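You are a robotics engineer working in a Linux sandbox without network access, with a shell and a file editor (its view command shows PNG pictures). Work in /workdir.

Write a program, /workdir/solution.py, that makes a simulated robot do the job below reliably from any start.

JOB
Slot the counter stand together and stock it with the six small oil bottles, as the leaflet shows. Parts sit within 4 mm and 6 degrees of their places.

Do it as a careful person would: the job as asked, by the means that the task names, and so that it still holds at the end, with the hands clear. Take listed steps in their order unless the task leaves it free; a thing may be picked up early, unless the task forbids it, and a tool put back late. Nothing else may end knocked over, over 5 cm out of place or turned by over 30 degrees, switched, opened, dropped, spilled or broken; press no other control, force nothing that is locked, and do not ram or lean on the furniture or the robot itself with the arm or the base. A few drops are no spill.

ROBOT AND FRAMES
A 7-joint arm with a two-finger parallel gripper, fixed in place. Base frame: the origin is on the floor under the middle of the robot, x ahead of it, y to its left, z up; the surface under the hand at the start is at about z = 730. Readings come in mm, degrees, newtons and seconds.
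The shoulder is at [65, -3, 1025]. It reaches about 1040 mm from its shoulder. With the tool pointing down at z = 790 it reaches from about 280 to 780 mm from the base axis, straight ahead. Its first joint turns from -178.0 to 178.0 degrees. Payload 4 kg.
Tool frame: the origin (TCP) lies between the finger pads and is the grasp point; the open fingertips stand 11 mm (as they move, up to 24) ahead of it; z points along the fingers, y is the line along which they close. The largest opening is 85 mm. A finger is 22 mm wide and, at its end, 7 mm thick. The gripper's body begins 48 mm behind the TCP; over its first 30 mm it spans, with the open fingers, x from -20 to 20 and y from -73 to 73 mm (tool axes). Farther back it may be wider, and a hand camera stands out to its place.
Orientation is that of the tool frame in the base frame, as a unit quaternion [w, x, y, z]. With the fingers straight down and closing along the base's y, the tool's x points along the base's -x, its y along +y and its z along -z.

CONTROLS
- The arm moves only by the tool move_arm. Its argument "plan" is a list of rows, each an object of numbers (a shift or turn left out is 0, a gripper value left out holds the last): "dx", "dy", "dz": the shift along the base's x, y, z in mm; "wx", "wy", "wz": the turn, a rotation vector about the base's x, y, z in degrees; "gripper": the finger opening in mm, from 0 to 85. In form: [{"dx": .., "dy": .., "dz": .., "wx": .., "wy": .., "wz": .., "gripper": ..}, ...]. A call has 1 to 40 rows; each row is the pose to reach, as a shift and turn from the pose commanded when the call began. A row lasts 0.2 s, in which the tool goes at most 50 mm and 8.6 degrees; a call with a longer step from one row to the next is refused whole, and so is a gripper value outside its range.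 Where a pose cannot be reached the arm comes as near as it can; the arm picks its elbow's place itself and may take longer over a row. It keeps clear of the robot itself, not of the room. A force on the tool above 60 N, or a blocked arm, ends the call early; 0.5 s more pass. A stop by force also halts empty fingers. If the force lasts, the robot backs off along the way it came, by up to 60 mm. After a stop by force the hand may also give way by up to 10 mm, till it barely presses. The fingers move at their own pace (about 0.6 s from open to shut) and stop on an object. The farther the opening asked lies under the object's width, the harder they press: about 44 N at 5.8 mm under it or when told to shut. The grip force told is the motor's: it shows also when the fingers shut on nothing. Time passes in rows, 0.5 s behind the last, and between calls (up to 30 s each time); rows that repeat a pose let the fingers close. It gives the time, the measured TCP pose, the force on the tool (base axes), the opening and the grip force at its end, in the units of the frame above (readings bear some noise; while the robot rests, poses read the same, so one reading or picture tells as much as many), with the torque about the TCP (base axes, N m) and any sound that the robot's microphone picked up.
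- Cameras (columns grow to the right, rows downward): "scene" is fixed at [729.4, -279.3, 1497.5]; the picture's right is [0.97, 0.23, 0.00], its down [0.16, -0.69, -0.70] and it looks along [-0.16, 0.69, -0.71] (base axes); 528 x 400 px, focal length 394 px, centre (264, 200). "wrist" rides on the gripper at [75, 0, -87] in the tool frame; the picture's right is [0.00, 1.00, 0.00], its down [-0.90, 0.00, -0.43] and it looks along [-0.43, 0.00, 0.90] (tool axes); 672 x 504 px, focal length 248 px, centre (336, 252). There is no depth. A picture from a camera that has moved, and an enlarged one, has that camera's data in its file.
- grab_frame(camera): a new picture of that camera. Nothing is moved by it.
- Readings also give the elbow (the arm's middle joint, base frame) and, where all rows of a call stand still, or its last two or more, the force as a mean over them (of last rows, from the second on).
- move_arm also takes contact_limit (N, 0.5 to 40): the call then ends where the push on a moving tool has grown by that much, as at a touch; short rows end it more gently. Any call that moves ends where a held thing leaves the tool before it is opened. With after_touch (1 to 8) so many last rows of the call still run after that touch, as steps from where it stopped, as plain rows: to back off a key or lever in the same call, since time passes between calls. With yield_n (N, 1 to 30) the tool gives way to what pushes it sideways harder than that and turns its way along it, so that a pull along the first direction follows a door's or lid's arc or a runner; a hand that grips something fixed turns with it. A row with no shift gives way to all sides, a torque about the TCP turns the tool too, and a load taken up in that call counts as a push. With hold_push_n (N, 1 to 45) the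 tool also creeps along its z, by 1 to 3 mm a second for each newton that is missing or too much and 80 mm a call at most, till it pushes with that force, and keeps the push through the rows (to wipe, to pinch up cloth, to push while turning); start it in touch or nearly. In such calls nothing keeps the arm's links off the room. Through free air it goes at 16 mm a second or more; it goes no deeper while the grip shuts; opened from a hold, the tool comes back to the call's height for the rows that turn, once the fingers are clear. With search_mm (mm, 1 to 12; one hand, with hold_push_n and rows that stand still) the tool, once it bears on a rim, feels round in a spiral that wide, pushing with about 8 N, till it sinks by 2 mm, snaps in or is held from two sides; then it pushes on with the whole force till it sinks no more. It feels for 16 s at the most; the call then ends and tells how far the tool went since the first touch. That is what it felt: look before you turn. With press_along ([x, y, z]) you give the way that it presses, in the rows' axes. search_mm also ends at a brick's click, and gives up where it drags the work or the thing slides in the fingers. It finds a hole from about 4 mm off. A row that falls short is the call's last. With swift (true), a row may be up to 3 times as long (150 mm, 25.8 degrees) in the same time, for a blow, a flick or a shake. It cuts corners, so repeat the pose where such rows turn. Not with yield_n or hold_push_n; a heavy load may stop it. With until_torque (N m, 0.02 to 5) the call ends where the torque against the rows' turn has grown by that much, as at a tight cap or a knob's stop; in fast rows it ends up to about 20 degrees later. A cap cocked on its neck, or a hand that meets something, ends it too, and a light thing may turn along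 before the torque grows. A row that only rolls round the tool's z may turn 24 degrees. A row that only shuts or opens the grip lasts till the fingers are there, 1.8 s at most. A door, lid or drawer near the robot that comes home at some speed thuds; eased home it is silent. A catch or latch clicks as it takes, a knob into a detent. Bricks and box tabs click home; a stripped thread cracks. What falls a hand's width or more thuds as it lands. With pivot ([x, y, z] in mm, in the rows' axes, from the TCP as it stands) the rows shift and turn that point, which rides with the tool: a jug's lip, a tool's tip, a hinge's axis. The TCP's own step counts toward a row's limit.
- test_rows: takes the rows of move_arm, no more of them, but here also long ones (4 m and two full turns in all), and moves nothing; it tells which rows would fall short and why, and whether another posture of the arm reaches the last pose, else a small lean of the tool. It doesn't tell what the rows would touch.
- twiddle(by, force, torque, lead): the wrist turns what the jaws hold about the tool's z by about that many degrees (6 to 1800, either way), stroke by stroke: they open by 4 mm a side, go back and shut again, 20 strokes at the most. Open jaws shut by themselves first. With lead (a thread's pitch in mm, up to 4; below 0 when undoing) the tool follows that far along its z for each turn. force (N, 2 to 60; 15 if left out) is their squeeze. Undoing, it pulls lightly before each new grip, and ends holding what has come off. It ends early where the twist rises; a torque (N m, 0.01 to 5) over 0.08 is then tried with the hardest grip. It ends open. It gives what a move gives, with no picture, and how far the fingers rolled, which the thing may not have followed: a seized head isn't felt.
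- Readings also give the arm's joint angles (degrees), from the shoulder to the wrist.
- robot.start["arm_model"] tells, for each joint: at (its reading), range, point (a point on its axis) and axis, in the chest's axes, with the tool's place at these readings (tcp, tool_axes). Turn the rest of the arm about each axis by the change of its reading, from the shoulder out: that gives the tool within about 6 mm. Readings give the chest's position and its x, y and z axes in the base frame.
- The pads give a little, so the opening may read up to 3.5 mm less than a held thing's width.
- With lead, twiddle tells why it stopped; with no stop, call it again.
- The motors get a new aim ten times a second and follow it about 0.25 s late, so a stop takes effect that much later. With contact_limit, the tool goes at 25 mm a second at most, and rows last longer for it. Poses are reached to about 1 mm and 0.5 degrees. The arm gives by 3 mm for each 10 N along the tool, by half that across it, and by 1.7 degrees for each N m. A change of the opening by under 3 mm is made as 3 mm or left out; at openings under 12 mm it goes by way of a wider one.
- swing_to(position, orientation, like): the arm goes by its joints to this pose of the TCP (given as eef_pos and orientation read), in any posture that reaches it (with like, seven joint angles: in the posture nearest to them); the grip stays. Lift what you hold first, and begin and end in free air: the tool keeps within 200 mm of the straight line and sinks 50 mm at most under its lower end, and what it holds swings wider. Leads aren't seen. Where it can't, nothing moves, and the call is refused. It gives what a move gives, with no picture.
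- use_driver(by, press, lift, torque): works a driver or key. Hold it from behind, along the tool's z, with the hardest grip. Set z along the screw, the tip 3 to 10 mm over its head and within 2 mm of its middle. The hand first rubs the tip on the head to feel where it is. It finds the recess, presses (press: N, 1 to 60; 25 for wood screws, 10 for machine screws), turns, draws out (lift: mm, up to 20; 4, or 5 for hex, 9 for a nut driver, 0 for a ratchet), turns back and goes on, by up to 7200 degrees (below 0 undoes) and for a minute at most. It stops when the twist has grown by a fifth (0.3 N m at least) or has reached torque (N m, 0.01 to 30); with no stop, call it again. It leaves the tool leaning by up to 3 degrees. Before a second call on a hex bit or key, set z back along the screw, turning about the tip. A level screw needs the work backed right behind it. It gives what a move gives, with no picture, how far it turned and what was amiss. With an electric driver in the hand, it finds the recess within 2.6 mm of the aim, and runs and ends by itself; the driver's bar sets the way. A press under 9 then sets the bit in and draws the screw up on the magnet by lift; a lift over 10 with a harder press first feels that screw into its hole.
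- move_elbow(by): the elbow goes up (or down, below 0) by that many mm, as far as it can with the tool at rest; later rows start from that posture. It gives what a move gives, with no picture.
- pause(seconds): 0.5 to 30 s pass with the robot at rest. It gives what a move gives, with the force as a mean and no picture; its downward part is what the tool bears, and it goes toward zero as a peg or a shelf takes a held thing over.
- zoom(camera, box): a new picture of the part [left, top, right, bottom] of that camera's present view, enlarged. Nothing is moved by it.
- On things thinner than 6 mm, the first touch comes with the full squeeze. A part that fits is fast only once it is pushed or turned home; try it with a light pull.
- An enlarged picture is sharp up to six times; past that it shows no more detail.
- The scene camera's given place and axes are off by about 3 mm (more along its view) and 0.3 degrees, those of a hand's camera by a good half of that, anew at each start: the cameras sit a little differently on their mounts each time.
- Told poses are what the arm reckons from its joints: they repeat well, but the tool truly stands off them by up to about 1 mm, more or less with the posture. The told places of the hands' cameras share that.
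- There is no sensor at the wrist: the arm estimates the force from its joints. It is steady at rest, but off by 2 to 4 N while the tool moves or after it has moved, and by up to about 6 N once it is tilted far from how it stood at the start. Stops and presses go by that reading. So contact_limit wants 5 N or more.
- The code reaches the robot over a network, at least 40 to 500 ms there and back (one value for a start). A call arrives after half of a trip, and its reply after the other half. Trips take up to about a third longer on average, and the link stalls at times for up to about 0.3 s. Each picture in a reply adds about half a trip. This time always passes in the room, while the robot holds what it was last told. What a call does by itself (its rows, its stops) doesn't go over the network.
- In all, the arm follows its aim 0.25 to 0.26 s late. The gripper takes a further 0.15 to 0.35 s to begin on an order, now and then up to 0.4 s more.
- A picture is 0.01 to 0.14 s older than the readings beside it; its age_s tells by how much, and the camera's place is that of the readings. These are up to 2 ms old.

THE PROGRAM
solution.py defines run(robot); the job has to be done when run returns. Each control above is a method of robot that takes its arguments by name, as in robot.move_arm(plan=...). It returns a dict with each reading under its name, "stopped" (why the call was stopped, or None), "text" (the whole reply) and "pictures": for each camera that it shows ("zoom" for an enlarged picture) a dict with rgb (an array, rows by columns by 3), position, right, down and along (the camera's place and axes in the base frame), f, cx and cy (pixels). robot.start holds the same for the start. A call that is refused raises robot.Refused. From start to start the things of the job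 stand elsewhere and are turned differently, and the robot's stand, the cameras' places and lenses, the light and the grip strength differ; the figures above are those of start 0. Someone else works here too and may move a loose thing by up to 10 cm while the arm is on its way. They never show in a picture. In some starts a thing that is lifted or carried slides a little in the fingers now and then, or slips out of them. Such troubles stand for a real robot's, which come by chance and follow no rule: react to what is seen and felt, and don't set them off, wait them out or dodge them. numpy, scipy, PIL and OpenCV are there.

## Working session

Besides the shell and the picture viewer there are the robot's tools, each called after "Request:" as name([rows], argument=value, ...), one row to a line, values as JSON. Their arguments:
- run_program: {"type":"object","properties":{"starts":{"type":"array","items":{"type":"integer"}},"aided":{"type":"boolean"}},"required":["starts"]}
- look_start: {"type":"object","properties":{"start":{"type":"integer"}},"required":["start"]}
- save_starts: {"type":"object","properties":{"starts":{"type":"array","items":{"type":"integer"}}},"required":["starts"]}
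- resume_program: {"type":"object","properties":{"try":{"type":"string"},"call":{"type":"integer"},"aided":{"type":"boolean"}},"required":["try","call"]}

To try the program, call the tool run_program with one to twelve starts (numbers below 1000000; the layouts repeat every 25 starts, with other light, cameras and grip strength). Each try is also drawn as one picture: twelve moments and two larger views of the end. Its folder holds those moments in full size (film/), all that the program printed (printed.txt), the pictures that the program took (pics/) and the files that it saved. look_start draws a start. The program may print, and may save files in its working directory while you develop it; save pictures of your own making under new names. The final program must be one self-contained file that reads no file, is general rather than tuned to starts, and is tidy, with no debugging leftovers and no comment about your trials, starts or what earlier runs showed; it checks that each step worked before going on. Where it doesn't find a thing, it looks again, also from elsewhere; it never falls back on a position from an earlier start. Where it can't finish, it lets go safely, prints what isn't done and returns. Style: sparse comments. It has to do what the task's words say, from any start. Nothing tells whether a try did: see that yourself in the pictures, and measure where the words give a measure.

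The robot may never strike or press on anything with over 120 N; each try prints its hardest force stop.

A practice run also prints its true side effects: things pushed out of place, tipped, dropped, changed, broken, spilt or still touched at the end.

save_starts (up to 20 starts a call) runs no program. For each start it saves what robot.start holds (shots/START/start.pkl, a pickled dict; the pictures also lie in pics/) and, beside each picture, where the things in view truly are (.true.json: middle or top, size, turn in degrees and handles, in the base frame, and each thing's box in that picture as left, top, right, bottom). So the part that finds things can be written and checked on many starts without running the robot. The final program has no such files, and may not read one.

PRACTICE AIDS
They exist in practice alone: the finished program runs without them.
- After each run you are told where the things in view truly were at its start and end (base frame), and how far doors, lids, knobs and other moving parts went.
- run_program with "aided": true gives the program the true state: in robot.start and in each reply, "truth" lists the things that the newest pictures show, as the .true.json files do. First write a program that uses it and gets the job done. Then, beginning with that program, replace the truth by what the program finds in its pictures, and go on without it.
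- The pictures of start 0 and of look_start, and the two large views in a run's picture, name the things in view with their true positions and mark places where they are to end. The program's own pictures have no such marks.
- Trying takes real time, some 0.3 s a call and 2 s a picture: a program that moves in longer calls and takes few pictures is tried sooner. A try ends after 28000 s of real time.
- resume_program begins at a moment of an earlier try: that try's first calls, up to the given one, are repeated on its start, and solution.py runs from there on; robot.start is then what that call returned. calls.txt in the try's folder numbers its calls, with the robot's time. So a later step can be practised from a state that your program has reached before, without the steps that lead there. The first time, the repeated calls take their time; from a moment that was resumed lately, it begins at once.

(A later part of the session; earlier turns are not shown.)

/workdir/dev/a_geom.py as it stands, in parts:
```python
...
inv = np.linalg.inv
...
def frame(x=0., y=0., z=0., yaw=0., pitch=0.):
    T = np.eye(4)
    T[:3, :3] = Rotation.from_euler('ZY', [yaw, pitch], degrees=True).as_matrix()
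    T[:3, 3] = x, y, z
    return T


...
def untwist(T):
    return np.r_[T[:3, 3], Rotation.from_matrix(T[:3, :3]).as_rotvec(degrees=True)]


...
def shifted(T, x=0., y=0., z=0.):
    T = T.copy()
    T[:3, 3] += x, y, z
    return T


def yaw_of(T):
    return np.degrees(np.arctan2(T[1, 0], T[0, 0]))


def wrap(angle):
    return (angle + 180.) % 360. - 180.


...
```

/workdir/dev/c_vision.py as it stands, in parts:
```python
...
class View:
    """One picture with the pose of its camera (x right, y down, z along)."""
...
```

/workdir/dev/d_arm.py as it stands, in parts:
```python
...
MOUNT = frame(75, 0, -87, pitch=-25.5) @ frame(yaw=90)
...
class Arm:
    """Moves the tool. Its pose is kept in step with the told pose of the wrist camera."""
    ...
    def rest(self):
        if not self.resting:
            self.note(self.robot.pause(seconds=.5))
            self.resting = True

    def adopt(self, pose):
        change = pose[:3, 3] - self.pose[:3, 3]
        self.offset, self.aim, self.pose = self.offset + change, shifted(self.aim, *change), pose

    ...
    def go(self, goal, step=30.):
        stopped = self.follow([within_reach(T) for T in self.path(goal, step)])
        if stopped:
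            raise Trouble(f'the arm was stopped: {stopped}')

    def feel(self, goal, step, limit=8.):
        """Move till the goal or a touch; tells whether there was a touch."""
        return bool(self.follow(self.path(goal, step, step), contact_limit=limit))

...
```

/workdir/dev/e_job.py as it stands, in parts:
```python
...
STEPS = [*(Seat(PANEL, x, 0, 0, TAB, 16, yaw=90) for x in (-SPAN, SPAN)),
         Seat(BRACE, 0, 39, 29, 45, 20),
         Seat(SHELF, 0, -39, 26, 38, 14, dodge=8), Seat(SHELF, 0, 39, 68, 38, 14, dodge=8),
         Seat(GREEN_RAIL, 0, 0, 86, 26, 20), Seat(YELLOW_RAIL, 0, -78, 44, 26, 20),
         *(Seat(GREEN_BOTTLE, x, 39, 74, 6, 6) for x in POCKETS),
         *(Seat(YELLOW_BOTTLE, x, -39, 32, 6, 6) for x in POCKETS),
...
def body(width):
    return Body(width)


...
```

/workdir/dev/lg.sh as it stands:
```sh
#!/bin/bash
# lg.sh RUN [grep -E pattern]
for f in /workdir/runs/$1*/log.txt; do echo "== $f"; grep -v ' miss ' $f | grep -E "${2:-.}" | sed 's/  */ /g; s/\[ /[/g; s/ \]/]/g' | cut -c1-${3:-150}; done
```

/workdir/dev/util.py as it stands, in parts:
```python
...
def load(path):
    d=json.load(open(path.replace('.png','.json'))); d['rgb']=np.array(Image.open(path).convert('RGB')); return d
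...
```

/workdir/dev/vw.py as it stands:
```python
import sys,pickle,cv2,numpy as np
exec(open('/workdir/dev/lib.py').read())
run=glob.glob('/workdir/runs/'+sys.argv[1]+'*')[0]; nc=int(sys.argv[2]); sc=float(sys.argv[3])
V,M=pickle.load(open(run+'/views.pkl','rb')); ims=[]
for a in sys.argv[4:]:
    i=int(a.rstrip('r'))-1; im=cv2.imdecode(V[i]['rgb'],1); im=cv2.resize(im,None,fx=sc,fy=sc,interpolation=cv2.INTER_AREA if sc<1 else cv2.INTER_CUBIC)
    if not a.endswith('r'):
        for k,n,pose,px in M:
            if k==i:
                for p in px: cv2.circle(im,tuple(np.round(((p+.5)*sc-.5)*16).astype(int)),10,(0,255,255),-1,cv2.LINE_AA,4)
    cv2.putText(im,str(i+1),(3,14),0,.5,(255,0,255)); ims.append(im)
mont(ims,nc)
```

```bash
cd /workdir; dev/lg.sh 013_start4 'pick|in hand|pushed|sits|bearers|stand' 140; dev/lg.sh 013_start0 'pick|in hand|pushed|sits|bearers|stand' 140;  dev/lg.sh 013_start2 'pick|in hand wide' 140; wc -l dev/[a-e]_*.py dev/z_dbg.py
```

```text
== /workdir/runs/013_start4/log.txt
[12|36] pick side panel [2. 0. 81.56] lean 26
[16|49] in hand wide [0.04 0.07 1.29 0.08 0.45 -0.05] 1.0 err [-0.1 -1. 2.4] tilt 0
[16|49] in hand [0.3 0.08 -0. 0.08 -0. -0.07] 1.0
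[18|57] in hand wide [0.6 0.04 -1.42 -0.07 2.62 -0.22] 0.98 err [2.6 0.6 -0.4] tilt 2
[18|57] in hand [2.84 -0.54 0. -0.05 -0. 0.36] 0.84
[19|58] stand [0.36 0.31 0. 0. 0. -0.03] 1.0
[19|60] pushed 0 0 16 [3.4 -0.14 10.18 0.1 -0.58 -0.12] [-1.3 1.6 2.]
[19|61] pushed 0 0 28.8 [2.95 0.54 -9.42 0.1 -0.58 -0.12] [-4.5 -3.2 16.6]
[20|68] stand [-0.58 0.09 0. 0. 0. 0.19] 0.62
[20|68] sits side panel [-0.11 0.97 -1.78 1.16 1.06 0.61] 0.38
[20|68] pick side panel [2. 0. 81.56] lean 26
[24|81] in hand wide [-0.1 0.3 0.14 -0.16 0.41 -0.12] 1.0 err [-0.1 -0.8 3.4] tilt 0
[24|81] in hand [-0.11 0.31 -0. -0.13 -0. -0.12] 1.0
[26|89] in hand wide [-0.18 0.11 0.81 0.06 0.14 -0.1] 1.0 err [0.4 0. 2.9] tilt 0
[26|89] in hand [-0.06 0.1 -0. 0.07 0. -0.09] 1.0
[27|90] stand [-0.43 -0.36 0. 0. 0. -0.12] 0.52
[27|92] pushed 0 0 16 [0.66 -0.46 -0.55 -0.06 -0.1 0.03] [-0.4 -1.1 1.3]
[28|99] stand [0.09 -0.14 0. 0. 0. 0.22] 0.69
[28|99] sits side panel [-0.13 0.94 -1.78 1.36 0.99 0.62] 0.42
[28|99] sits side panel [-0.53 0.09 0.76 -0.44 0.11 -0.11] 0.85
[28|99] pick cross brace [8. 0. 41.22] lean 16
[32|112] in hand wide [0.13 0.6 0.2 -0.03 0.26 -0.23] 1.0 err [-0.9 -0.5 3.] tilt 0
[32|112] in hand [0.04 0.61 0. -0.01 -0. -0.23] 1.0
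[32|113] bearers [-0.32 0.62 -2.46] [-0.35 -0.45 0.68]
[34|120] in hand wide [0.68 -0. -1.17 0.05 0.14 -0.04] 1.0 err [-0.7 -1.7 2.8] tilt 0
[34|120] in hand [0.03 -0.01 -0. -0. -0. -0.04] 1.0
[35|121] stand [0.15 -0.67 0. 0. 0. -0.05] 0.88
[35|123] pushed 0 0 20 [4.53 -0.22 -2.57 -0.43 -0.62 0.1] [-1.2 2.5 16.2]
[35|125] bearers [-0.32 0.62 -2.46] [-0.35 -0.45 0.68]
[36|130] stand [0.13 0.92 0. 0. 0. -0.12] 0.48
[36|130] sits side panel [0.02 2.32 -1.64 1.87 1.23 1.] 0.27
[36|130] sits side panel [-0.25 0.08 1.49 -1.29 -0.04 -0.3] 0.19
[36|130] sits cross brace [-0.11 0.24 3.43 0.1 -0.11 -0.32] 0.0
[36|130] pick shelf [0. 0. 23.23] lean 6
[40|144] in hand wide [-0.01 0.2 0.74 -0. 0.29 -0.15] 0.72 err [-1.1 -0.7 2.7] tilt 0
[40|144] in hand [0.05 0.15 0. 0.03 -0. -0.12] 0.72
[40|145] bearers [0.46 0.59 -1.13] [-0.49 -0.45 0.83]
[42|154] pick shelf [0. 0. 23.23] lean 6
[46|167] in hand wide [-0.23 0.32 0.36 -0. -0.24 0.09] 1.0 err [-1.2 0.2 2.9] tilt 0
[46|167] in hand [-0.2 0.32 0. -0.01 0. 0.08] 1.0
[46|168] bearers [0.46 0.59 -1.13] [-0.49 -0.45 0.83]
[48|175] in hand wide [0.07 -0.01 0.65 -0.03 0.46 -0.02] 0.95 err [-0.3 0.7 2.6] tilt 1
[48|175] in hand [-0.38 -0.09 -0. 0.09 0. -0.26] 0.69
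[49|176] stand [0.91 -1.48 0. 0. 0. -0.06] 0.31
== /workdir/runs/013_start0/log.txt
[13|41] stand [-0.11 -0.14 0. 0. 0. 0.02] 1.0
[14|48] stand [0.28 2.82 0. 0. 0. 0.13] 1.0
[14|48] pick side panel [2. 0. 81.56] lean 26
[18|61] in hand wide [-0.03 -0.32 0.86 0.26 0.49 0.19] 1.0 err [-0.2 0.4 1.2] tilt 0
[18|61] in hand [0.13 -0.3 -0. 0.22 0. 0.16] 1.0
[20|69] in hand wide [0.06 -0. -0.1 -0.11 0.42 -0.04] 1.0 err [-0.8 0.7 1.1] tilt 0
[20|69] in hand [0. -0. -0. -0.09 0. -0.02] 1.0
[21|70] stand [-0.03 -0.18 0. 0. 0. 0.05] 1.0
[21|72] pushed 0 0 16 [0.19 0.61 0.03 0.14 -0.07 -0.1] [-0.9 -0.5 0.4]
[22|79] stand [0.07 -0.13 0. 0. 0. -0.09] 0.94
[22|79] sits side panel [-0.39 -0.07 0.5 0.05 0.27 -0.18] 0.86
[22|79] pick side panel [2. 0. 81.56] lean 26
[26|92] in hand wide [0.02 0.01 0.88 -0.02 0.42 -0.21] 1.0 err [-0.7 0.6 0.2] tilt 0
[26|92] in hand [0.15 0. -0. -0.02 0. -0.21] 1.0
[28|100] in hand wide [0.06 -0.03 -0.11 -0.05 0.57 -0.01] 0.99 err [-0.4 0.4 0.6] tilt 0
[28|100] in hand [0.02 -0.03 -0. -0.04 0. 0.01] 0.98
[29|101] stand [-0.28 -0.29 0. 0. 0. 0.05] 0.98
[29|103] pushed 0 0 16 [0.31 -0.38 0.19 -0.05 -0.23 -0.01] [-0.8 -1.3 0.9]
[30|110] stand [0.41 0.25 0. 0. 0. -0.03] 0.95
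[30|110] sits side panel [-0.44 -0.03 0.55 0.07 0.32 -0.18] 0.85
[30|110] sits side panel [-0.45 -0.15 1.03 0.09 0.4 -0.09] 0.89
[30|110] pick cross brace [8. 0. 41.22] lean 16
[34|123] in hand wide [1.46 0.51 -0.73 -0.03 -0.26 0.01] 1.0 err [-0. 1.5 0.7] tilt 0
[34|123] in hand [1.28 0.52 -0. -0.01 -0. 0.01] 1.0
[34|124] bearers [0.2 -0.2 0.32] [0.27 -0.14 0.75]
[36|131] in hand wide [0.53 0. -1.05 0. -0.12 -0.09] 1.0 err [-0.4 0.3 1.] tilt 0
[36|131] in hand [0.08 0.01 0. 0. 0. -0.09] 1.0
[37|132] stand [-0.19 -0.17 0. 0. 0. 0.01] 0.92
[37|134] pushed 0 0 20 [-1.33 -0.26 17.47 -0.16 0.46 -0.08] [-1.1 0.2 0.7]
[37|135] pushed 0 0 36.0 [1.48 -1.8 8.78 -0.3 -0.26 -0.15] [-2.3 -1.5 2.7]
[39|139] in hand wide [-0.08 -0.02 -2.28 0. 2.21 0.01] 1.0 err [-0.5 1.2 2.7] tilt 5
[39|139] in hand [-0.37 -0.04 0. 0. -0. 0.07] 0.98
[40|140] stand [-2.83 1.72 0. 0. 0. -0.27] 0.45
[40|142] pushed 0 0 20 [-1.56 -1.03 8.85 -0.49 -0.1 0.07] [0.7 -1.3 1.3]
[40|143] pushed 0 0 36.0 [-1.1 -0.65 8.68 0.02 0.15 0.14] [0.4 -3. 1.5]
[42|147] in hand wide [-0.04 0.1 -2.73 -0.01 2.76 -0.1] 1.0 err [0.1 0.7 2.6] tilt 6
[42|147] in hand [-0.09 0.06 0. -0. -0. 0.] 0.97
[43|148] stand [2.95 -0.28 0. 0. 0. 0.13] 0.44
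== /workdir/runs/013_start2/log.txt
[12|36] pick side panel [2. 0. 81.56] lean 26
[16|49] in hand wide [0.1 -0.17 0.03 0.11 0.19 0.08] 0.99 err [-0.3 0.8 0.3] tilt 0
[18|57] in hand wide [-0. 0.04 -0.01 -0.01 0.13 -0.] 1.0 err [-0.2 1.1 0.2] tilt 0
[20|67] pick side panel [2. 0. 81.56] lean 26
[24|80] in hand wide [0.22 0.08 -0.34 -0.02 0.07 0.] 1.0 err [-0.2 1.2 0.2] tilt 0
[26|88] in hand wide [0.05 -0.08 -0.41 0. 0.08 0.] 1.0 err [-0.6 0.9 0.9] tilt 0
[28|98] pick cross brace [8. 0. 41.22] lean 16
[32|111] in hand wide [0.12 -0.19 -0.98 0.01 -0.3 0.04] 1.0 err [-1.1 1.3 0.7] tilt 0
[34|119] in hand wide [0.35 0.02 -1.32 -0. -0.44 0.03] 1.0 err [0.8 0.9 0.7] tilt 0
[36|129] pick shelf [0. 0. 23.23] lean 6
[40|142] in hand wide [0.17 -0.41 0.13 0.13 0.09 0.09] 0.98 err [0.7 0.4 0.6] tilt 0
[42|150] in hand wide [0.02 0.03 0.28 0.01 0.09 -0.08] 0.93 err [1. 0.5 0.3] tilt 0
[44|160] pick shelf [0. 0. 23.23] lean 6
[48|173] in hand wide [0.24 -0.49 0.4 0.04 0.26 0.2] 0.95 err [1.2 -0.1 0.8] tilt 0
[50|181] in hand wide [-0.04 -0.04 0.4 0.03 0.29 0.05] 0.98 err [0.5 1. 0.2] tilt 0
[52|191] pick green rail [8. 0. 41.22] lean 16
[56|204] in hand wide [0.95 -0.14 -1.61 -0. 1.86 0.07] 1.0 err [-1.4 1.2 0.7] tilt 0
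[58|212] in hand wide [-1.17 -0.11 -1.63 -0. -0.81 0.06] 1.0 err [-1.1 -0.8 -2.2] tilt 2
[60|223] pick yellow rail [8. 0. 41.22] lean 16
[64|236] in hand wide [1.08 -0.44 -0.26 0.18 -0.48 0.14] 1.0 err [-0.2 0.7 0.7] tilt 1
[66|244] in hand wide [-0.18 0.11 -0.42 0.18 -0.43 -0.13] 1.0 err [-0.1 -0.6 1.1] tilt 0
[68|254] pick green bottle [-6.53 -1.75 126.31] lean 25
[72|267] in hand wide [0.18 -0.6 0.26 -0.06 -0.78 0.] 0.96 err [-1. 0.2 0.9] tilt 0
[74|275] in hand wide [0.06 -0.01 0.45 0.38 -1.28 0.] 0.96 err [-0.7 1. 0.7] tilt 0
[76|285] pick green bottle [-4.14 0. 125.94] lean 15
[80|298] in hand wide [-1.09 0.51 -2.46 -0.18 -0.08 -0.] 0.81 err [-1. 0.6 0.9] tilt 0
[82|306] in hand wide [-1.52 0.04 -3.95 0.02 -0.69 -0.] 0.94 err [0.1 0.2 0.4] tilt 0
[84|316] pick green bottle [-4.14 0. 125.94] lean 15
[88|329] in hand wide [-0.21 -0.27 0.7 0.39 -0.01 0.] 0.89 err [-1.1 1. 0.6] tilt 0
[90|337] in hand wide [-0.81 0.22 -0.95 -0.2 -0.54 0.] 0.87 err [-0.4 0.8 1.] tilt 0
[92|347] pick yellow bottle [-2.07 -3.59 125.94] lean 15
[96|360] in hand wide [0.07 -0.1 0.26 0. -0.16 0.] 0.95 err [-0.7 0.3 1.3] tilt 0
[98|368] in hand wide [-0.47 -0.38 -0.52 0.02 -0.51 -0.] 0.86 err [-0.8 0.1 1.4] tilt 0
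[100|378] pick yellow bottle [-1.07 -4. 125.94] lean 15
[104|391] in hand wide [0.08 0.28 0.72 -0.39 0.16 -0.] 0.91 err [-1.6 0.3 0.9] tilt 0
[106|399] in hand wide [0.13 -0.19 0.13 0.15 0.15 0.] 0.99 err [-0.7 -0.4 1.] tilt 0
[108|409] pick yellow bottle [-1.07 -4. 125.94] lean 15
[112|422] in hand wide [-0.07 0.23 0.34 -0.23 -0.04 0.] 0.98 err [-0.7 0.4 0.9] tilt 0
[114|430] in hand wide [-0.08 -0.47 -4.71 0.62 -0.22 0.] 1.0 err [-1.2 -0.3 -3.3] tilt 1
[117|437] in hand wide [-0.04 -0.71 -4.29 0.14 0. -0.] 1.0 err [-1.3 -1. -3.2] tilt 0
[120|444] in hand wide [-0. -0.43 -3.86 -0.2 0.16 -0.] 1.0 err [-0.7 -0.9 -3.] tilt 0
[123|451] in hand wide [-0.2 -0.3 -4.02 -0.37 -0.01 0.] 0.96 err [-0.7 -0.6 -2.7] tilt 1
[126|458] in hand wide [0.19 -0.45 -4.19 -0.13 0.32 -0.] 0.94 err [-1.1 -1.1 -2.5] tilt 1
[129|465] in hand wide [0.03 -0.51 -4.23 0.12 0.13 0.] 0.93 err [-0.9 -1.2 -2.9] tilt 0
   64 dev/a_geom.py
  215 dev/b_shapes.py
  260 dev/c_vision.py
  122 dev/d_arm.py
  486 dev/e_job.py
   59 dev/z_dbg.py
 1206 total
```

```bash
cd /workdir; dev/lg.sh 013 'lens'; tail -5 runs/013_start7/log.txt; python dev/vw.py 013_start2 4 .62 55 56 57 58 79 80 81 82 31 32 33 34
cat > dev/exp.py <<'EOF'
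# exp.py RUN VIEW body.py : experiment on the state of a saved view
import pickle,numpy as np,sys
V,M=pickle.load(open(f'/workdir/runs/{sys.argv[1]}/views.pkl','rb')); v=V[int(sys.argv[2])-1]
D='/workdir/dev/'
s=''.join(open(D+n).read() for n in ('a_geom.py','b_shapes.py','c_vision.py','d_arm.py','e_job.py','z_dbg.py'))
g=v['grip'].tolist() if v['grip'] is not None else None
s+=f'''
def run(robot):
    base=np.array({v['base'].tolist()}); grip=np.array({g}); lens=np.array({(np.linalg.inv(v['told'])@v['pose']).tolist()})
    a=Arm(robot); a.rest(); pics=[]
    def shot():
        r=robot.grab_frame(camera='wrist'); w=View(r['pictures']['wrist'],np.array({v['wood'].tolist()})); a.adopt(w.told@inv(MOUNT)); w.pose=w.told@lens
        return [(t['name'][:5],t['centre'],t['tilt']) for t in r['truth'] if t['name'] in('stand foot','side panel','cross brace')]
    shot(); a.aim=a.pose
'''+''.join('    '+l for l in open(sys.argv[3]))
open('/workdir/solution.py','w').write(s)
EOF
cat > /tmp/b.py <<'EOF'
seat=STEPS[2].pose
turn=frame(yaw=180) if abs(wrap(yaw_of(a.pose@grip)-yaw_of(base)))>90 else np.eye(4)
tool=lambda x,z: base@shifted(seat,x,0,z)@turn@inv(grip)
rel=lambda: untwist(inv(base@seat)@a.pose@grip@turn)[[0,1,2,4,5]]
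for x in (-1.5,1.5,-.5,.5,2.5,-2.5,0):
    a.go(tool(x,50),4); a.go(tool(x,48),4); a.feel(tool(x,17),3,12); r0=rel(); f0=a.force@base[:3,:3]
    a.feel(tool(x,3),2,7)
    print(x,r0,f0,'>',rel(),a.force@base[:3,:3],round(float((np.array(a.reply['torque'])@base[:3,:3])[1]),2))
print(shot())
EOF
python dev/exp.py 013_start0 37 /tmp/b.py
```

```text
== /workdir/runs/013_start0/log.txt
[7|21] lens [-0.15 -2.66 2.62 0.04 0.02 0.06 2.65 -2.26 -0.68 -0.05] 0.9803808424697057
== /workdir/runs/013_start2/log.txt
[7|21] lens [-0.65 1.93 4.28 0.1 -0.09 0.1 0.15 1.77 -0.66 -0.15] 0.991304347826087
== /workdir/runs/013_start4/log.txt
[7|21] lens [0.95 -1.56 -1.58 -0.1 0.01 0.08 0.51 0.12 -2.87 -0.1] 0.9965156794425087
== /workdir/runs/013_start7/log.txt
[0|1]       miss [  3.5  -57.89  -5.1 ] [-1.66  1.02 17.89] F [ 0.1  1.  -2.3] 
[0|2]       miss [  3.4  -57.19  -4.4 ] [-1.28  0.85 17.48] F [ 0.   0.4 -1.1] 
[1|5]       miss [ 0.91  0.4  -0.18] [-0.1   0.37  0.09] F [-1.7  1.7  0.6] 
[2|7]   found foot 1.13 [557.27 306.41] 136 err [-2.9  2.   0. ] tilt 0
[2|8]       miss [ 10.29 -38.89  13.66] [  1.66   1.82 -25.86] F [ 0.  -0.5 -0.3] 
```

View /tmp/m.png

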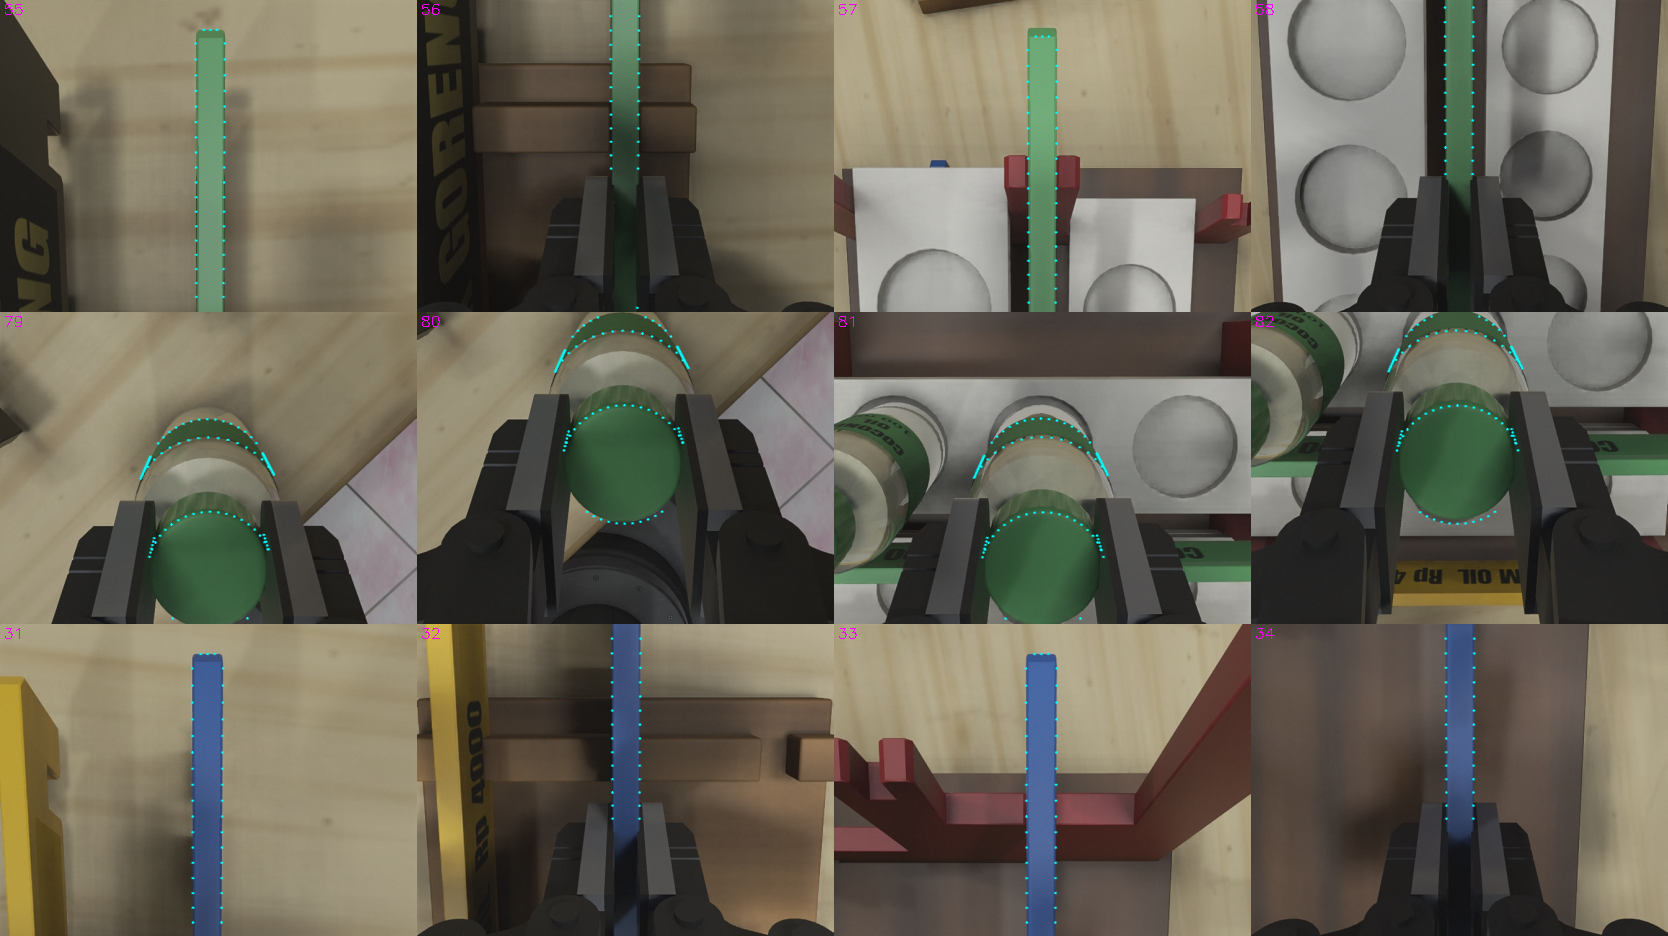

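Request:
resume_program(try="013_start0", call=133, aided=true)

```text
start 0: the program ran to its end; ended at 261 s after 31 calls; force stops 0; side effects: cs brace is still touched; picture: runs/014_start0/film.png
truly, at the start (base frame, mm): stand foot middle [587.0, 397.0, 740.0], turned -54.0 degrees; side panel middle [444.0, 526.0, 845.0], turned -34.0 degrees; side panel middle [686.0, 240.0, 845.0], turned -55.0 degrees; cross brace middle [410.0, 549.0, 760.0], turned 56.0 degrees; yellow price rail middle [375.0, 573.0, 756.0], turned 56.0 degrees; green price rail middle [734.0, 171.0, 756.0], turned 35.0 degrees; sign board middle [710.0, 206.0, 769.0], turned 35.0 degrees; bottle shelf middle [330.0, 312.0, 736.0], turned -54.0 degrees; small palm oil bottle middle [219.0, 440.0, 788.0], turned 34.0 degrees; small palm oil bottle middle [343.0, 675.0, 788.0], turned 120.0 degrees; small palm oil bottle middle [278.0, 570.0, 788.0], turned 38.0 degrees; bottle shelf middle [520.0, 136.0, 736.0], turned -40.0 degrees; small coconut oil bottle middle [715.0, 55.0, 788.0], turned -65.0 degrees; small coconut oil bottle middle [880.0, 211.0, 788.0], turned 133.0 degrees; small coconut oil bottle middle [614.0, 17.0, 788.0], turned -113.0 degrees; pan rest middle [98.0, 622.0, 807.0], turned -135.0 degrees
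truly, at the end (base frame, mm): stand foot middle [523.0, 347.0, 740.0], turned -54.0 degrees; side panel middle [466.0, 427.0, 852.0], turned -54.0 degrees; side panel middle [580.0, 271.0, 842.0], turned -54.0 degrees; cross brace middle [554.0, 371.0, 799.0], turned 126.0 degrees; yellow price rail middle [375.0, 573.0, 756.0], turned 56.0 degrees; green price rail middle [734.0, 171.0, 756.0], turned 35.0 degrees; sign board middle [710.0, 206.0, 769.0], turned 35.0 degrees; bottle shelf middle [330.0, 312.0, 736.0], turned -54.0 degrees; small palm oil bottle middle [219.0, 440.0, 788.0], turned 34.0 degrees; small palm oil bottle middle [343.0, 675.0, 788.0], turned 120.0 degrees; small palm oil bottle middle [278.0, 570.0, 788.0], turned 38.0 degrees; bottle shelf middle [520.0, 136.0, 736.0], turned -40.0 degrees; small coconut oil bottle middle [715.0, 55.0, 788.0], turned -65.0 degrees; small coconut oil bottle middle [880.0, 211.0, 788.0], turned 133.0 degrees; small coconut oil bottle middle [614.0, 17.0, 788.0], turned -113.0 degrees; board holder middle [410.0, 549.0, 742.0], turned -34.0 degrees
-1.5 [-2.35  0.19 19.93  0.67  0.01] [ 0.92 -0.94  3.5 ] > [ 0.12  0.08 12.67  0.27 -0.02] [ 2.66 -0.11 -1.  ] 0.11
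1.5 [-0.11  0.74 22.12 -0.88  0.11] [-0.27 -1.54  6.9 ] > [-0.19  0.13 17.52 -0.88  0.15] [-1.02  0.63  0.4 ] -0.01
-0.5 [-2.89  0.7  21.43 -0.15  0.29] [-3.86 -0.    6.  ] > [-1.53  0.77  4.72  0.73  0.1 ] [-2.37  1.51  4.5 ] -0.03
0.5 [-0.6   0.44 19.99  0.1   0.04] [-1.72  0.53  4.8 ] > [-0.53  0.27 19.98  0.22 -0.  ] [-1.84  0.87  1.6 ] -0.22
2.5 [ 2.32 -0.16 25.43 -0.16 -0.24] [ 0.08 -0.56 -0.2 ] > [ 2.31 -0.24 25.41 -0.05 -0.21] [-1.9   0.79  0.5 ] 0.06
-2.5 [-2.17  0.93 26.83 -0.15  0.08] [-0.82 -0.76  0.1 ] > [-1.08  0.78 26.71 -0.05  0.08] [-0.48 -0.14  1.1 ] 0.1
0 [ 0.41 -0.72 21.3   0.88 -0.23] [ 0.9 -0.8  4.9] > [ 0.24 -0.72 13.83  0.61 -0.33] [ 0.54 -0.78 -0.4 ] -0.2
[('stand', [523.0, 347.0, 740.0], 0), ('side ', [466.0, 427.0, 853.0], 2), ('side ', [580.0, 271.0, 842.0], 0), ('cross', [554.0, 371.0, 799.0], 1)]
```

```bash
cd /workdir && ls -la . dev && cat dev/build.py && cat dev/a_geom.py dev/b_shapes.py
```

```text
.:
total 92
drwxr-xr-x  7 agent agent  4096 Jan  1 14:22 .
drwxr-xr-x 22 root  root   4096 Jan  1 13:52 ..
drwxr-xr-x  2 agent agent  4096 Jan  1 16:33 dev
drwxr-xr-x  2 agent agent  4096 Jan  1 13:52 pics
drwxr-xr-x 20 agent agent  4096 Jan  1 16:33 runs
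drwxr-xr-x 14 agent agent  4096 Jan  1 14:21 shots
-rw-r--r--  1 agent agent 57478 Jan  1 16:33 solution.py
drwxr-xr-x  3 agent agent  4096 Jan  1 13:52 start0
-rw-r--r--  1 agent agent   594 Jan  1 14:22 tab.py

dev:
total 132
drwxr-xr-x 2 agent agent  4096 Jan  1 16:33 .
drwxr-xr-x 7 agent agent  4096 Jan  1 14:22 ..
-rw-r--r-- 1 agent agent  1629 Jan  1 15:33 a_geom.py
-rw-r--r-- 1 agent agent  9850 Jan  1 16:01 b_shapes.py
-rw-r--r-- 1 agent agent  2213 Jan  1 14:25 base.py
-rw-r--r-- 1 agent agent   438 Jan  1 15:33 build.py
-rw-r--r-- 1 agent agent 12863 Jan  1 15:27 c_vision.py
-rw-r--r-- 1 agent agent  5089 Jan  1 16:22 d_arm.py
-rw-r--r-- 1 agent agent 23929 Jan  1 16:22 e_job.py
-rw-r--r-- 1 agent agent   980 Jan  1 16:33 exp.py
-rw-r--r-- 1 agent agent   214 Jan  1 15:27 hd.py
-rwxr-xr-x 1 agent agent   201 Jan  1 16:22 lg.sh
-rw-r--r-- 1 agent agent  1385 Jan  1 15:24 lib.py
-rw-r--r-- 1 agent agent   509 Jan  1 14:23 mont.py
-rw-r--r-- 1 agent agent  1468 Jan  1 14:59 t_cal.py
-rw-r--r-- 1 agent agent  1088 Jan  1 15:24 t_cal2.py
-rw-r--r-- 1 agent agent  2083 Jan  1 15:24 t_col.py
-rw-r--r-- 1 agent agent  1881 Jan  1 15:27 t_det.py
-rw-r--r-- 1 agent agent  1083 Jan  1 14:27 util.py
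-rw-r--r-- 1 agent agent   683 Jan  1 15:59 vw.py
-rw-r--r-- 1 agent agent  1680 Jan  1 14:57 x_motion0.py
-rw-r--r-- 1 agent agent  2311 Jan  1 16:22 z_dbg.py
import sys,re
D='/workdir/dev/'
s=''.join(open(D+n).read() for n in ('a_geom.py','b_shapes.py','c_vision.py','d_arm.py','e_job.py'))
if len(sys.argv)>1 and sys.argv[1]=='final':
    s=''.join(l for l in s.splitlines(True) if not l.rstrip().endswith('#dbg'))
else:
    s+=open(D+'z_dbg.py').read()
s=re.sub(r'\n{4,}','\n\n\n',s)
open('/workdir/solution.py','w').write(s)
compile(s,'solution.py','exec'); print(len(s.splitlines()),'lines')
"""Slot the counter stand together and stock it, as its leaflet shows.

Parts are found by colour, placed by fitting their outlines to wrist pictures,
measured again in the fingers, and set in with a guarded descent.
Poses are 4x4 matrices in mm. A part's frame has its origin at the middle of
its underside, x along its length and y across the faces that are gripped.
"""
import functools
import itertools

import cv2
import numpy as np
from scipy import ndimage
from scipy.optimize import least_squares
from scipy.spatial.transform import Rotation

inv = np.linalg.inv
norm = np.linalg.norm


def frame(x=0., y=0., z=0., yaw=0., pitch=0.):
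    T = np.eye(4)
    T[:3, :3] = Rotation.from_euler('ZY', [yaw, pitch], degrees=True).as_matrix()
    T[:3, 3] = x, y, z
    return T


def twist(v):
    """Pose from a shift in mm and a rotation vector in degrees."""
    T = np.eye(4)
    T[:3, :3] = cv2.Rodrigues(np.radians(np.array(v[3:], float)))[0]
    T[:3, 3] = v[:3]
    return T


def untwist(T):
    return np.r_[T[:3, 3], Rotation.from_matrix(T[:3, :3]).as_rotvec(degrees=True)]


def apply(T, points):
    return np.asarray(points, float) @ T[:3, :3].T + T[:3, 3]


def shifted(T, x=0., y=0., z=0.):
    T = T.copy()
    T[:3, 3] += x, y, z
    return T


def yaw_of(T):
    return np.degrees(np.arctan2(T[1, 0], T[0, 0]))


def wrap(angle):
    return (angle + 180.) % 360. - 180.


FINGERS_DOWN = np.diag([1., -1., -1., 1.])


def tool_at(x, y, z, side, lean=0.):
    """Fingers down with the camera toward the bearing `side`; with lean they point that way too."""
    return frame(x, y, z, side, -lean) @ FINGERS_DOWN


# ---------------------------------------------------------------- shapes

def edge(a, b, n1, n2, step=3.):
    """Samples along an edge: point, direction and the normals of the two faces."""
    a, b = np.array(a, float), np.array(b, float)
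    length = norm(b - a)
    if length < 3.5:
        return []
    n = max(1, int((length - 2) / step))
    return [(a + (b - a) * (1 + (length - 2) * (i + .5) / n) / length, (b - a) / length, n1, n2)
            for i in range(n)]


def prism(profile, axis, low, high):
    """Edges of a counter-clockwise outline drawn out along the axis (1: y, 2: z)."""
    def lift(p, c):
        return np.insert(np.array(p, float), axis, c)
    pts = np.array(profile, float)
    runs = np.roll(pts, -1, 0) - pts
    normals = runs[:, ::-1] * (1, -1) / norm(runs, axis=1)[:, None]
    out = []
    for i, p in enumerate(pts):
        side = lift(normals[i], 0)
        for c, way in ((low, -1), (high, 1)):
            out += edge(lift(p, c), lift(p + runs[i], c), side, lift((0, 0), way))
        out += edge(lift(p, low), lift(p, high), lift(normals[i - 1], 0), side, 1.2)
    return out


def circle(x, radius, z, n, outward=1, up=1):
    out = []
    for a in np.arange(n) * 2 * np.pi / n:
        r = np.array([np.cos(a), np.sin(a), 0.])
        out.append((r * radius + (x, 0, z), np.array([-r[1], r[0], 0.]), r * outward, np.array([0., 0., up])))
    return out


def rectangle(x0, x1, y0, y1):
    return [(x0, y0), (x1, y0), (x1, y1), (x0, y1)]


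def corners(box):
    return np.array(list(itertools.product(*np.reshape(box, (3, 2)))), float)


def grid(xs, ys, zs):
    return list(itertools.product(xs, ys, zs))


def ring(radius, z, n):
    return [sample[0] for sample in circle(0, radius, z, n)]


def wire(boxes, step=9.):
    """Points along the edges of boxes."""
    out = []
    for box in boxes:
        for a, b in itertools.combinations(corners(box), 2):
            if np.count_nonzero(a != b) == 1:
                out.append(np.linspace(a, b, int(norm(b - a) / step) + 2))
    return np.vstack(out)


COLOURS = ('brown', 'red', 'blue', 'green', 'yellow', 'black', 'white')


class Shape:
    """Edges to fit, boxes (x0, x1, y0, y1, z0, z1) that fill the body, and points on and off its colour."""

    def __init__(self, name, colour, edges, boxes, inside=(), outside=()):
        self.name, self.colour = name, COLOURS.index(colour)
        self.points, self.tangents, self.n1, self.n2 = (np.array(c, float) for c in zip(*edges))
        self.colours = np.full(len(self.points), self.colour)
        self.boxes = np.array(boxes, float)
        self.wire = wire(self.boxes)
        self.inside, self.outside = np.array(inside, float), np.array(outside, float)
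        self.low, self.high = self.boxes[:, 0::2].min(0), self.boxes[:, 1::2].max(0)
        self.middle = (self.low + self.high) / 2
        self.rounds = []

    def held(self, thickness, opening, approach):
        """Note the width in the fingers, the opening to come with, and the height to look from."""
        self.thickness, self.opening, self.approach = thickness, opening, approach
        return self

    @staticmethod
    def joined(members):
        """One shape from (shape, pose) pairs that lie square to each other."""
        edges, boxes = [], []
        for shape, T in members:
            edges += zip(apply(T, shape.points), *(v @ T[:3, :3].T for v in (shape.tangents, shape.n1, shape.n2)))
            for box in shape.boxes:
                c = apply(T, corners(box))
                boxes.append(np.c_[c.min(0), c.max(0)].ravel())
        whole = Shape('stand', 'brown', edges, boxes)
        whole.colours = np.concatenate([shape.colours for shape, _ in members])
        return whole


SPAN, BOARD_END = 95., 113.
FOOT_HEIGHT, TAB, CAP = 20., 12., 11.8
POCKETS = (-57., 0., 57.)


def make_foot():
    edges = prism(rectangle(-125, 125, -95, 95), 2, 0, FOOT_HEIGHT)
    edges = [e for e in edges if e[0][2] > 1]
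    for x in (-SPAN, SPAN):
        slot = rectangle(x - 5.1, x + 5.1, -45.6, 45.6)[::-1]
        edges += [e for e in prism(slot, 2, 0, FOOT_HEIGHT) if e[0][2] > FOOT_HEIGHT - 1]
    return Shape('foot', 'brown', edges, [(-125, 125, -95, 95, 0, FOOT_HEIGHT)],
                 grid((0, -60, 60, -118, 118), (0, -88, 88), (20,)),
                 grid((-135, 135), (-80, 0, 80), (20,)) + grid((-110, -40, 40, 110), (-105, 105), (20,)))


def make_panel():
    def fork(x, top):
        return [(x + 11, top - 1.5), (x + 9.5, top), (x + 5.1, top), (x + 3.6, top - 1.5), (x + 3.6, top - 14),
                (x - 3.6, top - 14), (x - 3.6, top - 1.5), (x - 5.1, top), (x - 9.5, top), (x - 11, top - 1.5)]
    outline = ([(-89, TAB), (-45, TAB), (-45, 1.5), (-43.5, 0), (43.5, 0), (45, 1.5), (45, TAB), (89, TAB)]
               + fork(78, 207) + [(67, 74), (44.1, 74), (42.6, 72.5), (42.6, 47), (35.4, 47), (35.4, 72.5),
                                  (33.9, 74), (11, 74)] + fork(0, 112) + [(-11, 32), (-67, 32)] + fork(-78, 70))
    blocks = [(-45, 45, 0, TAB), (-89, 89, TAB, 32), (-89, -67, 32, 70), (-11, 11, 32, 112),
              (11, 67, 32, 74), (67, 89, 32, 207)]
    return Shape('side panel', 'red', prism(outline, 1, -4.5, 4.5),
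                 [(x0, x1, -4.5, 4.5, z0, z1) for x0, x1, z0, z1 in blocks],
                 grid((25,), (0,), (65,)) + grid((-82, -40, 0, 40, 82), (0,), (22,)) + grid((-78,), (0,), (52,))
                 + grid((0,), (0,), (60, 92)) + grid((55,), (0,), (65,)) + grid((78,), (0,), (70, 110, 150, 188)),
                 grid((-100,), (0,), (20, 65)) + grid((102,), (0,), (150, 205)) + grid((-78,), (-14, 14), (72,))
                 + grid((0,), (-14, 14), (114,)) + grid((78,), (-16, 16), (209,)))


def make_board(name, colour, height, notch):
    outline = [(-BOARD_END, 0)]
    for x in (-SPAN, SPAN):
        outline += [(x - 6.6, 0), (x - 5.1, 1.5), (x - 5.1, notch), (x + 5.1, notch), (x + 5.1, 1.5), (x + 6.6, 0)]
    outline += [(BOARD_END, 0), (BOARD_END, height - 2), (BOARD_END - 2, height),
                (2 - BOARD_END, height), (-BOARD_END, height - 2)]
    shape = Shape(name, colour, prism(outline, 1, -3, 3), [(-BOARD_END, BOARD_END, -3, 3, 0, height)],
                  grid((0, -36, 36, -72, 72, -108, 108), (0,), (height - 3, height - 12)),
                  grid((-122, 122), (0,), (height, height - 10)) + grid((-90, 0, 90), (-14, 14), (height + 4,)))
    return shape.held(6, 22, height + 10)


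def make_shelf():
    edges = prism(rectangle(-105, 105, -27, 27), 2, 6, 12)
    for x in POCKETS:
        edges += circle(x, 20.5, 12, 36, outward=-1)
    return Shape('shelf', 'white', edges, [(-105, 105, -27, 27, 6, 12), (-90, 90, -27, 27, 0, 6)],
                 grid((28, -28, -99, 99), (0, -21, 21), (12,)),
                 grid((-113, 113), (-15, 15), (12,)) + grid((-90, -30, 30, 90), (-35, 35), (12,)))


def make_bottle(name, colour):
    edges = circle(0, CAP, 115.7, 48) + circle(0, 19.2, 38, 48, up=0) + circle(0, 19.2, 74, 48, up=0)
    boxes = [(-a, a, -b, b, 0, 90) for a, b in ((18, 6), (13.4, 13.4), (6, 18))]
    boxes += [(-a, a, -b, b, 90, 115.5) for a, b in ((11, 4), (8.2, 8.2), (4, 11))]
    shape = Shape(name, colour, edges, boxes, [(0, 0, 114), (0, 0, 106), (0, 0, 56)] + ring(8, 116, 6),
                  ring(27, 116, 10))
    shape.rounds = [(CAP, 102, 115), (19.2, 39, 73)]
    return shape.held(2 * CAP, 42, 35)


FOOT, PANEL, SHELF = make_foot(), make_panel().held(9, 30, 70), make_shelf().held(54, 70, 50)
BRACE = make_board('cross brace', 'blue', 36, 18)
GREEN_RAIL = make_board('green rail', 'green', 28, 12)
YELLOW_RAIL = make_board('yellow rail', 'yellow', 28, 12)
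SIGN = make_board('sign board', 'black', 55, 12)
GREEN_BOTTLE = make_bottle('green bottle', 'green')
YELLOW_BOTTLE = make_bottle('yellow bottle', 'yellow')
RACK = Shape('rack', 'white', prism(rectangle(-50, 50, -60, 60), 2, 0, 12),
             [(-50, 50, -60, 60, 0, 12), (-41, -29, -60, 60, 12, 24), (29, 41, -60, 60, 12, 24)])



def fingertip(width):
    """How far the fingertips stand ahead of the TCP."""
    return np.sqrt(57. ** 2 - (width / 2 - 6) ** 2) - 32.8


class Body:
    """The hand at one opening, as boxes in the tool frame."""

    def __init__(self, width):
        tip, h = fingertip(width), width / 2
        finger = [(11, h, h + 7.5, tip - 38, tip), (11, h + 7, h + 14, tip - 40, tip - 6),
                  (20, max(h - 16, min(h, 6)), h + 15, -70, tip - 37), (14, h + 14, h + 24, tip - 58, tip - 39),
                  (14, h + 20, h + 32, tip - 62, tip - 45), (12, 20, h / 2 + 48, -70, tip - 55),
                  (12, 20, max(64, h + 31), -95, tip - 68)]
        boxes = [(-x, x, *sorted((side * y0, side * y1)), z0, z1) for x, y0, y1, z0, z1 in finger for side in (1, -1)]
        boxes.append((-20, 20, -20, 20, -78, -48))
        self.front = np.array(boxes + [(-68, 38, -38, 38, -112, -74)], float)
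        boxes += [(-a, a, -b, b, -300, -78) for a, b in ((45, 20), (35, 35), (20, 45))]
        boxes += [(-68, -38, -19, 19, -112, -72), (56, 97, -19, 19, -122, -76), (40, 86, -47, 47, -205, -138)]
        self.boxes = np.array(boxes, float)
        self.wire = wire(self.boxes)


def box_distance(points, boxes):
    beyond = np.maximum(boxes[:, 0::2] - points[:, None], points[:, None] - boxes[:, 1::2])
    return (norm(np.maximum(beyond, 0), axis=2) + np.minimum(beyond.max(2), 0)).min()


def gap(a, a_pose, b, b_pose, enough=30.):
    """The least distance between two bodies, up to `enough`."""
    least, T = enough, inv(b_pose) @ a_pose
    for one, other, pose in ((a, b, T), (b, a, inv(T))):
        p = apply(pose, one.wire)
        low, high = other.boxes[:, 0::2].min(0), other.boxes[:, 1::2].max(0)
        p = p[np.all((p > low - least) & (p < high + least), axis=1)]
        if len(p):
            least = min(least, box_distance(p, other.boxes))
    return least
```

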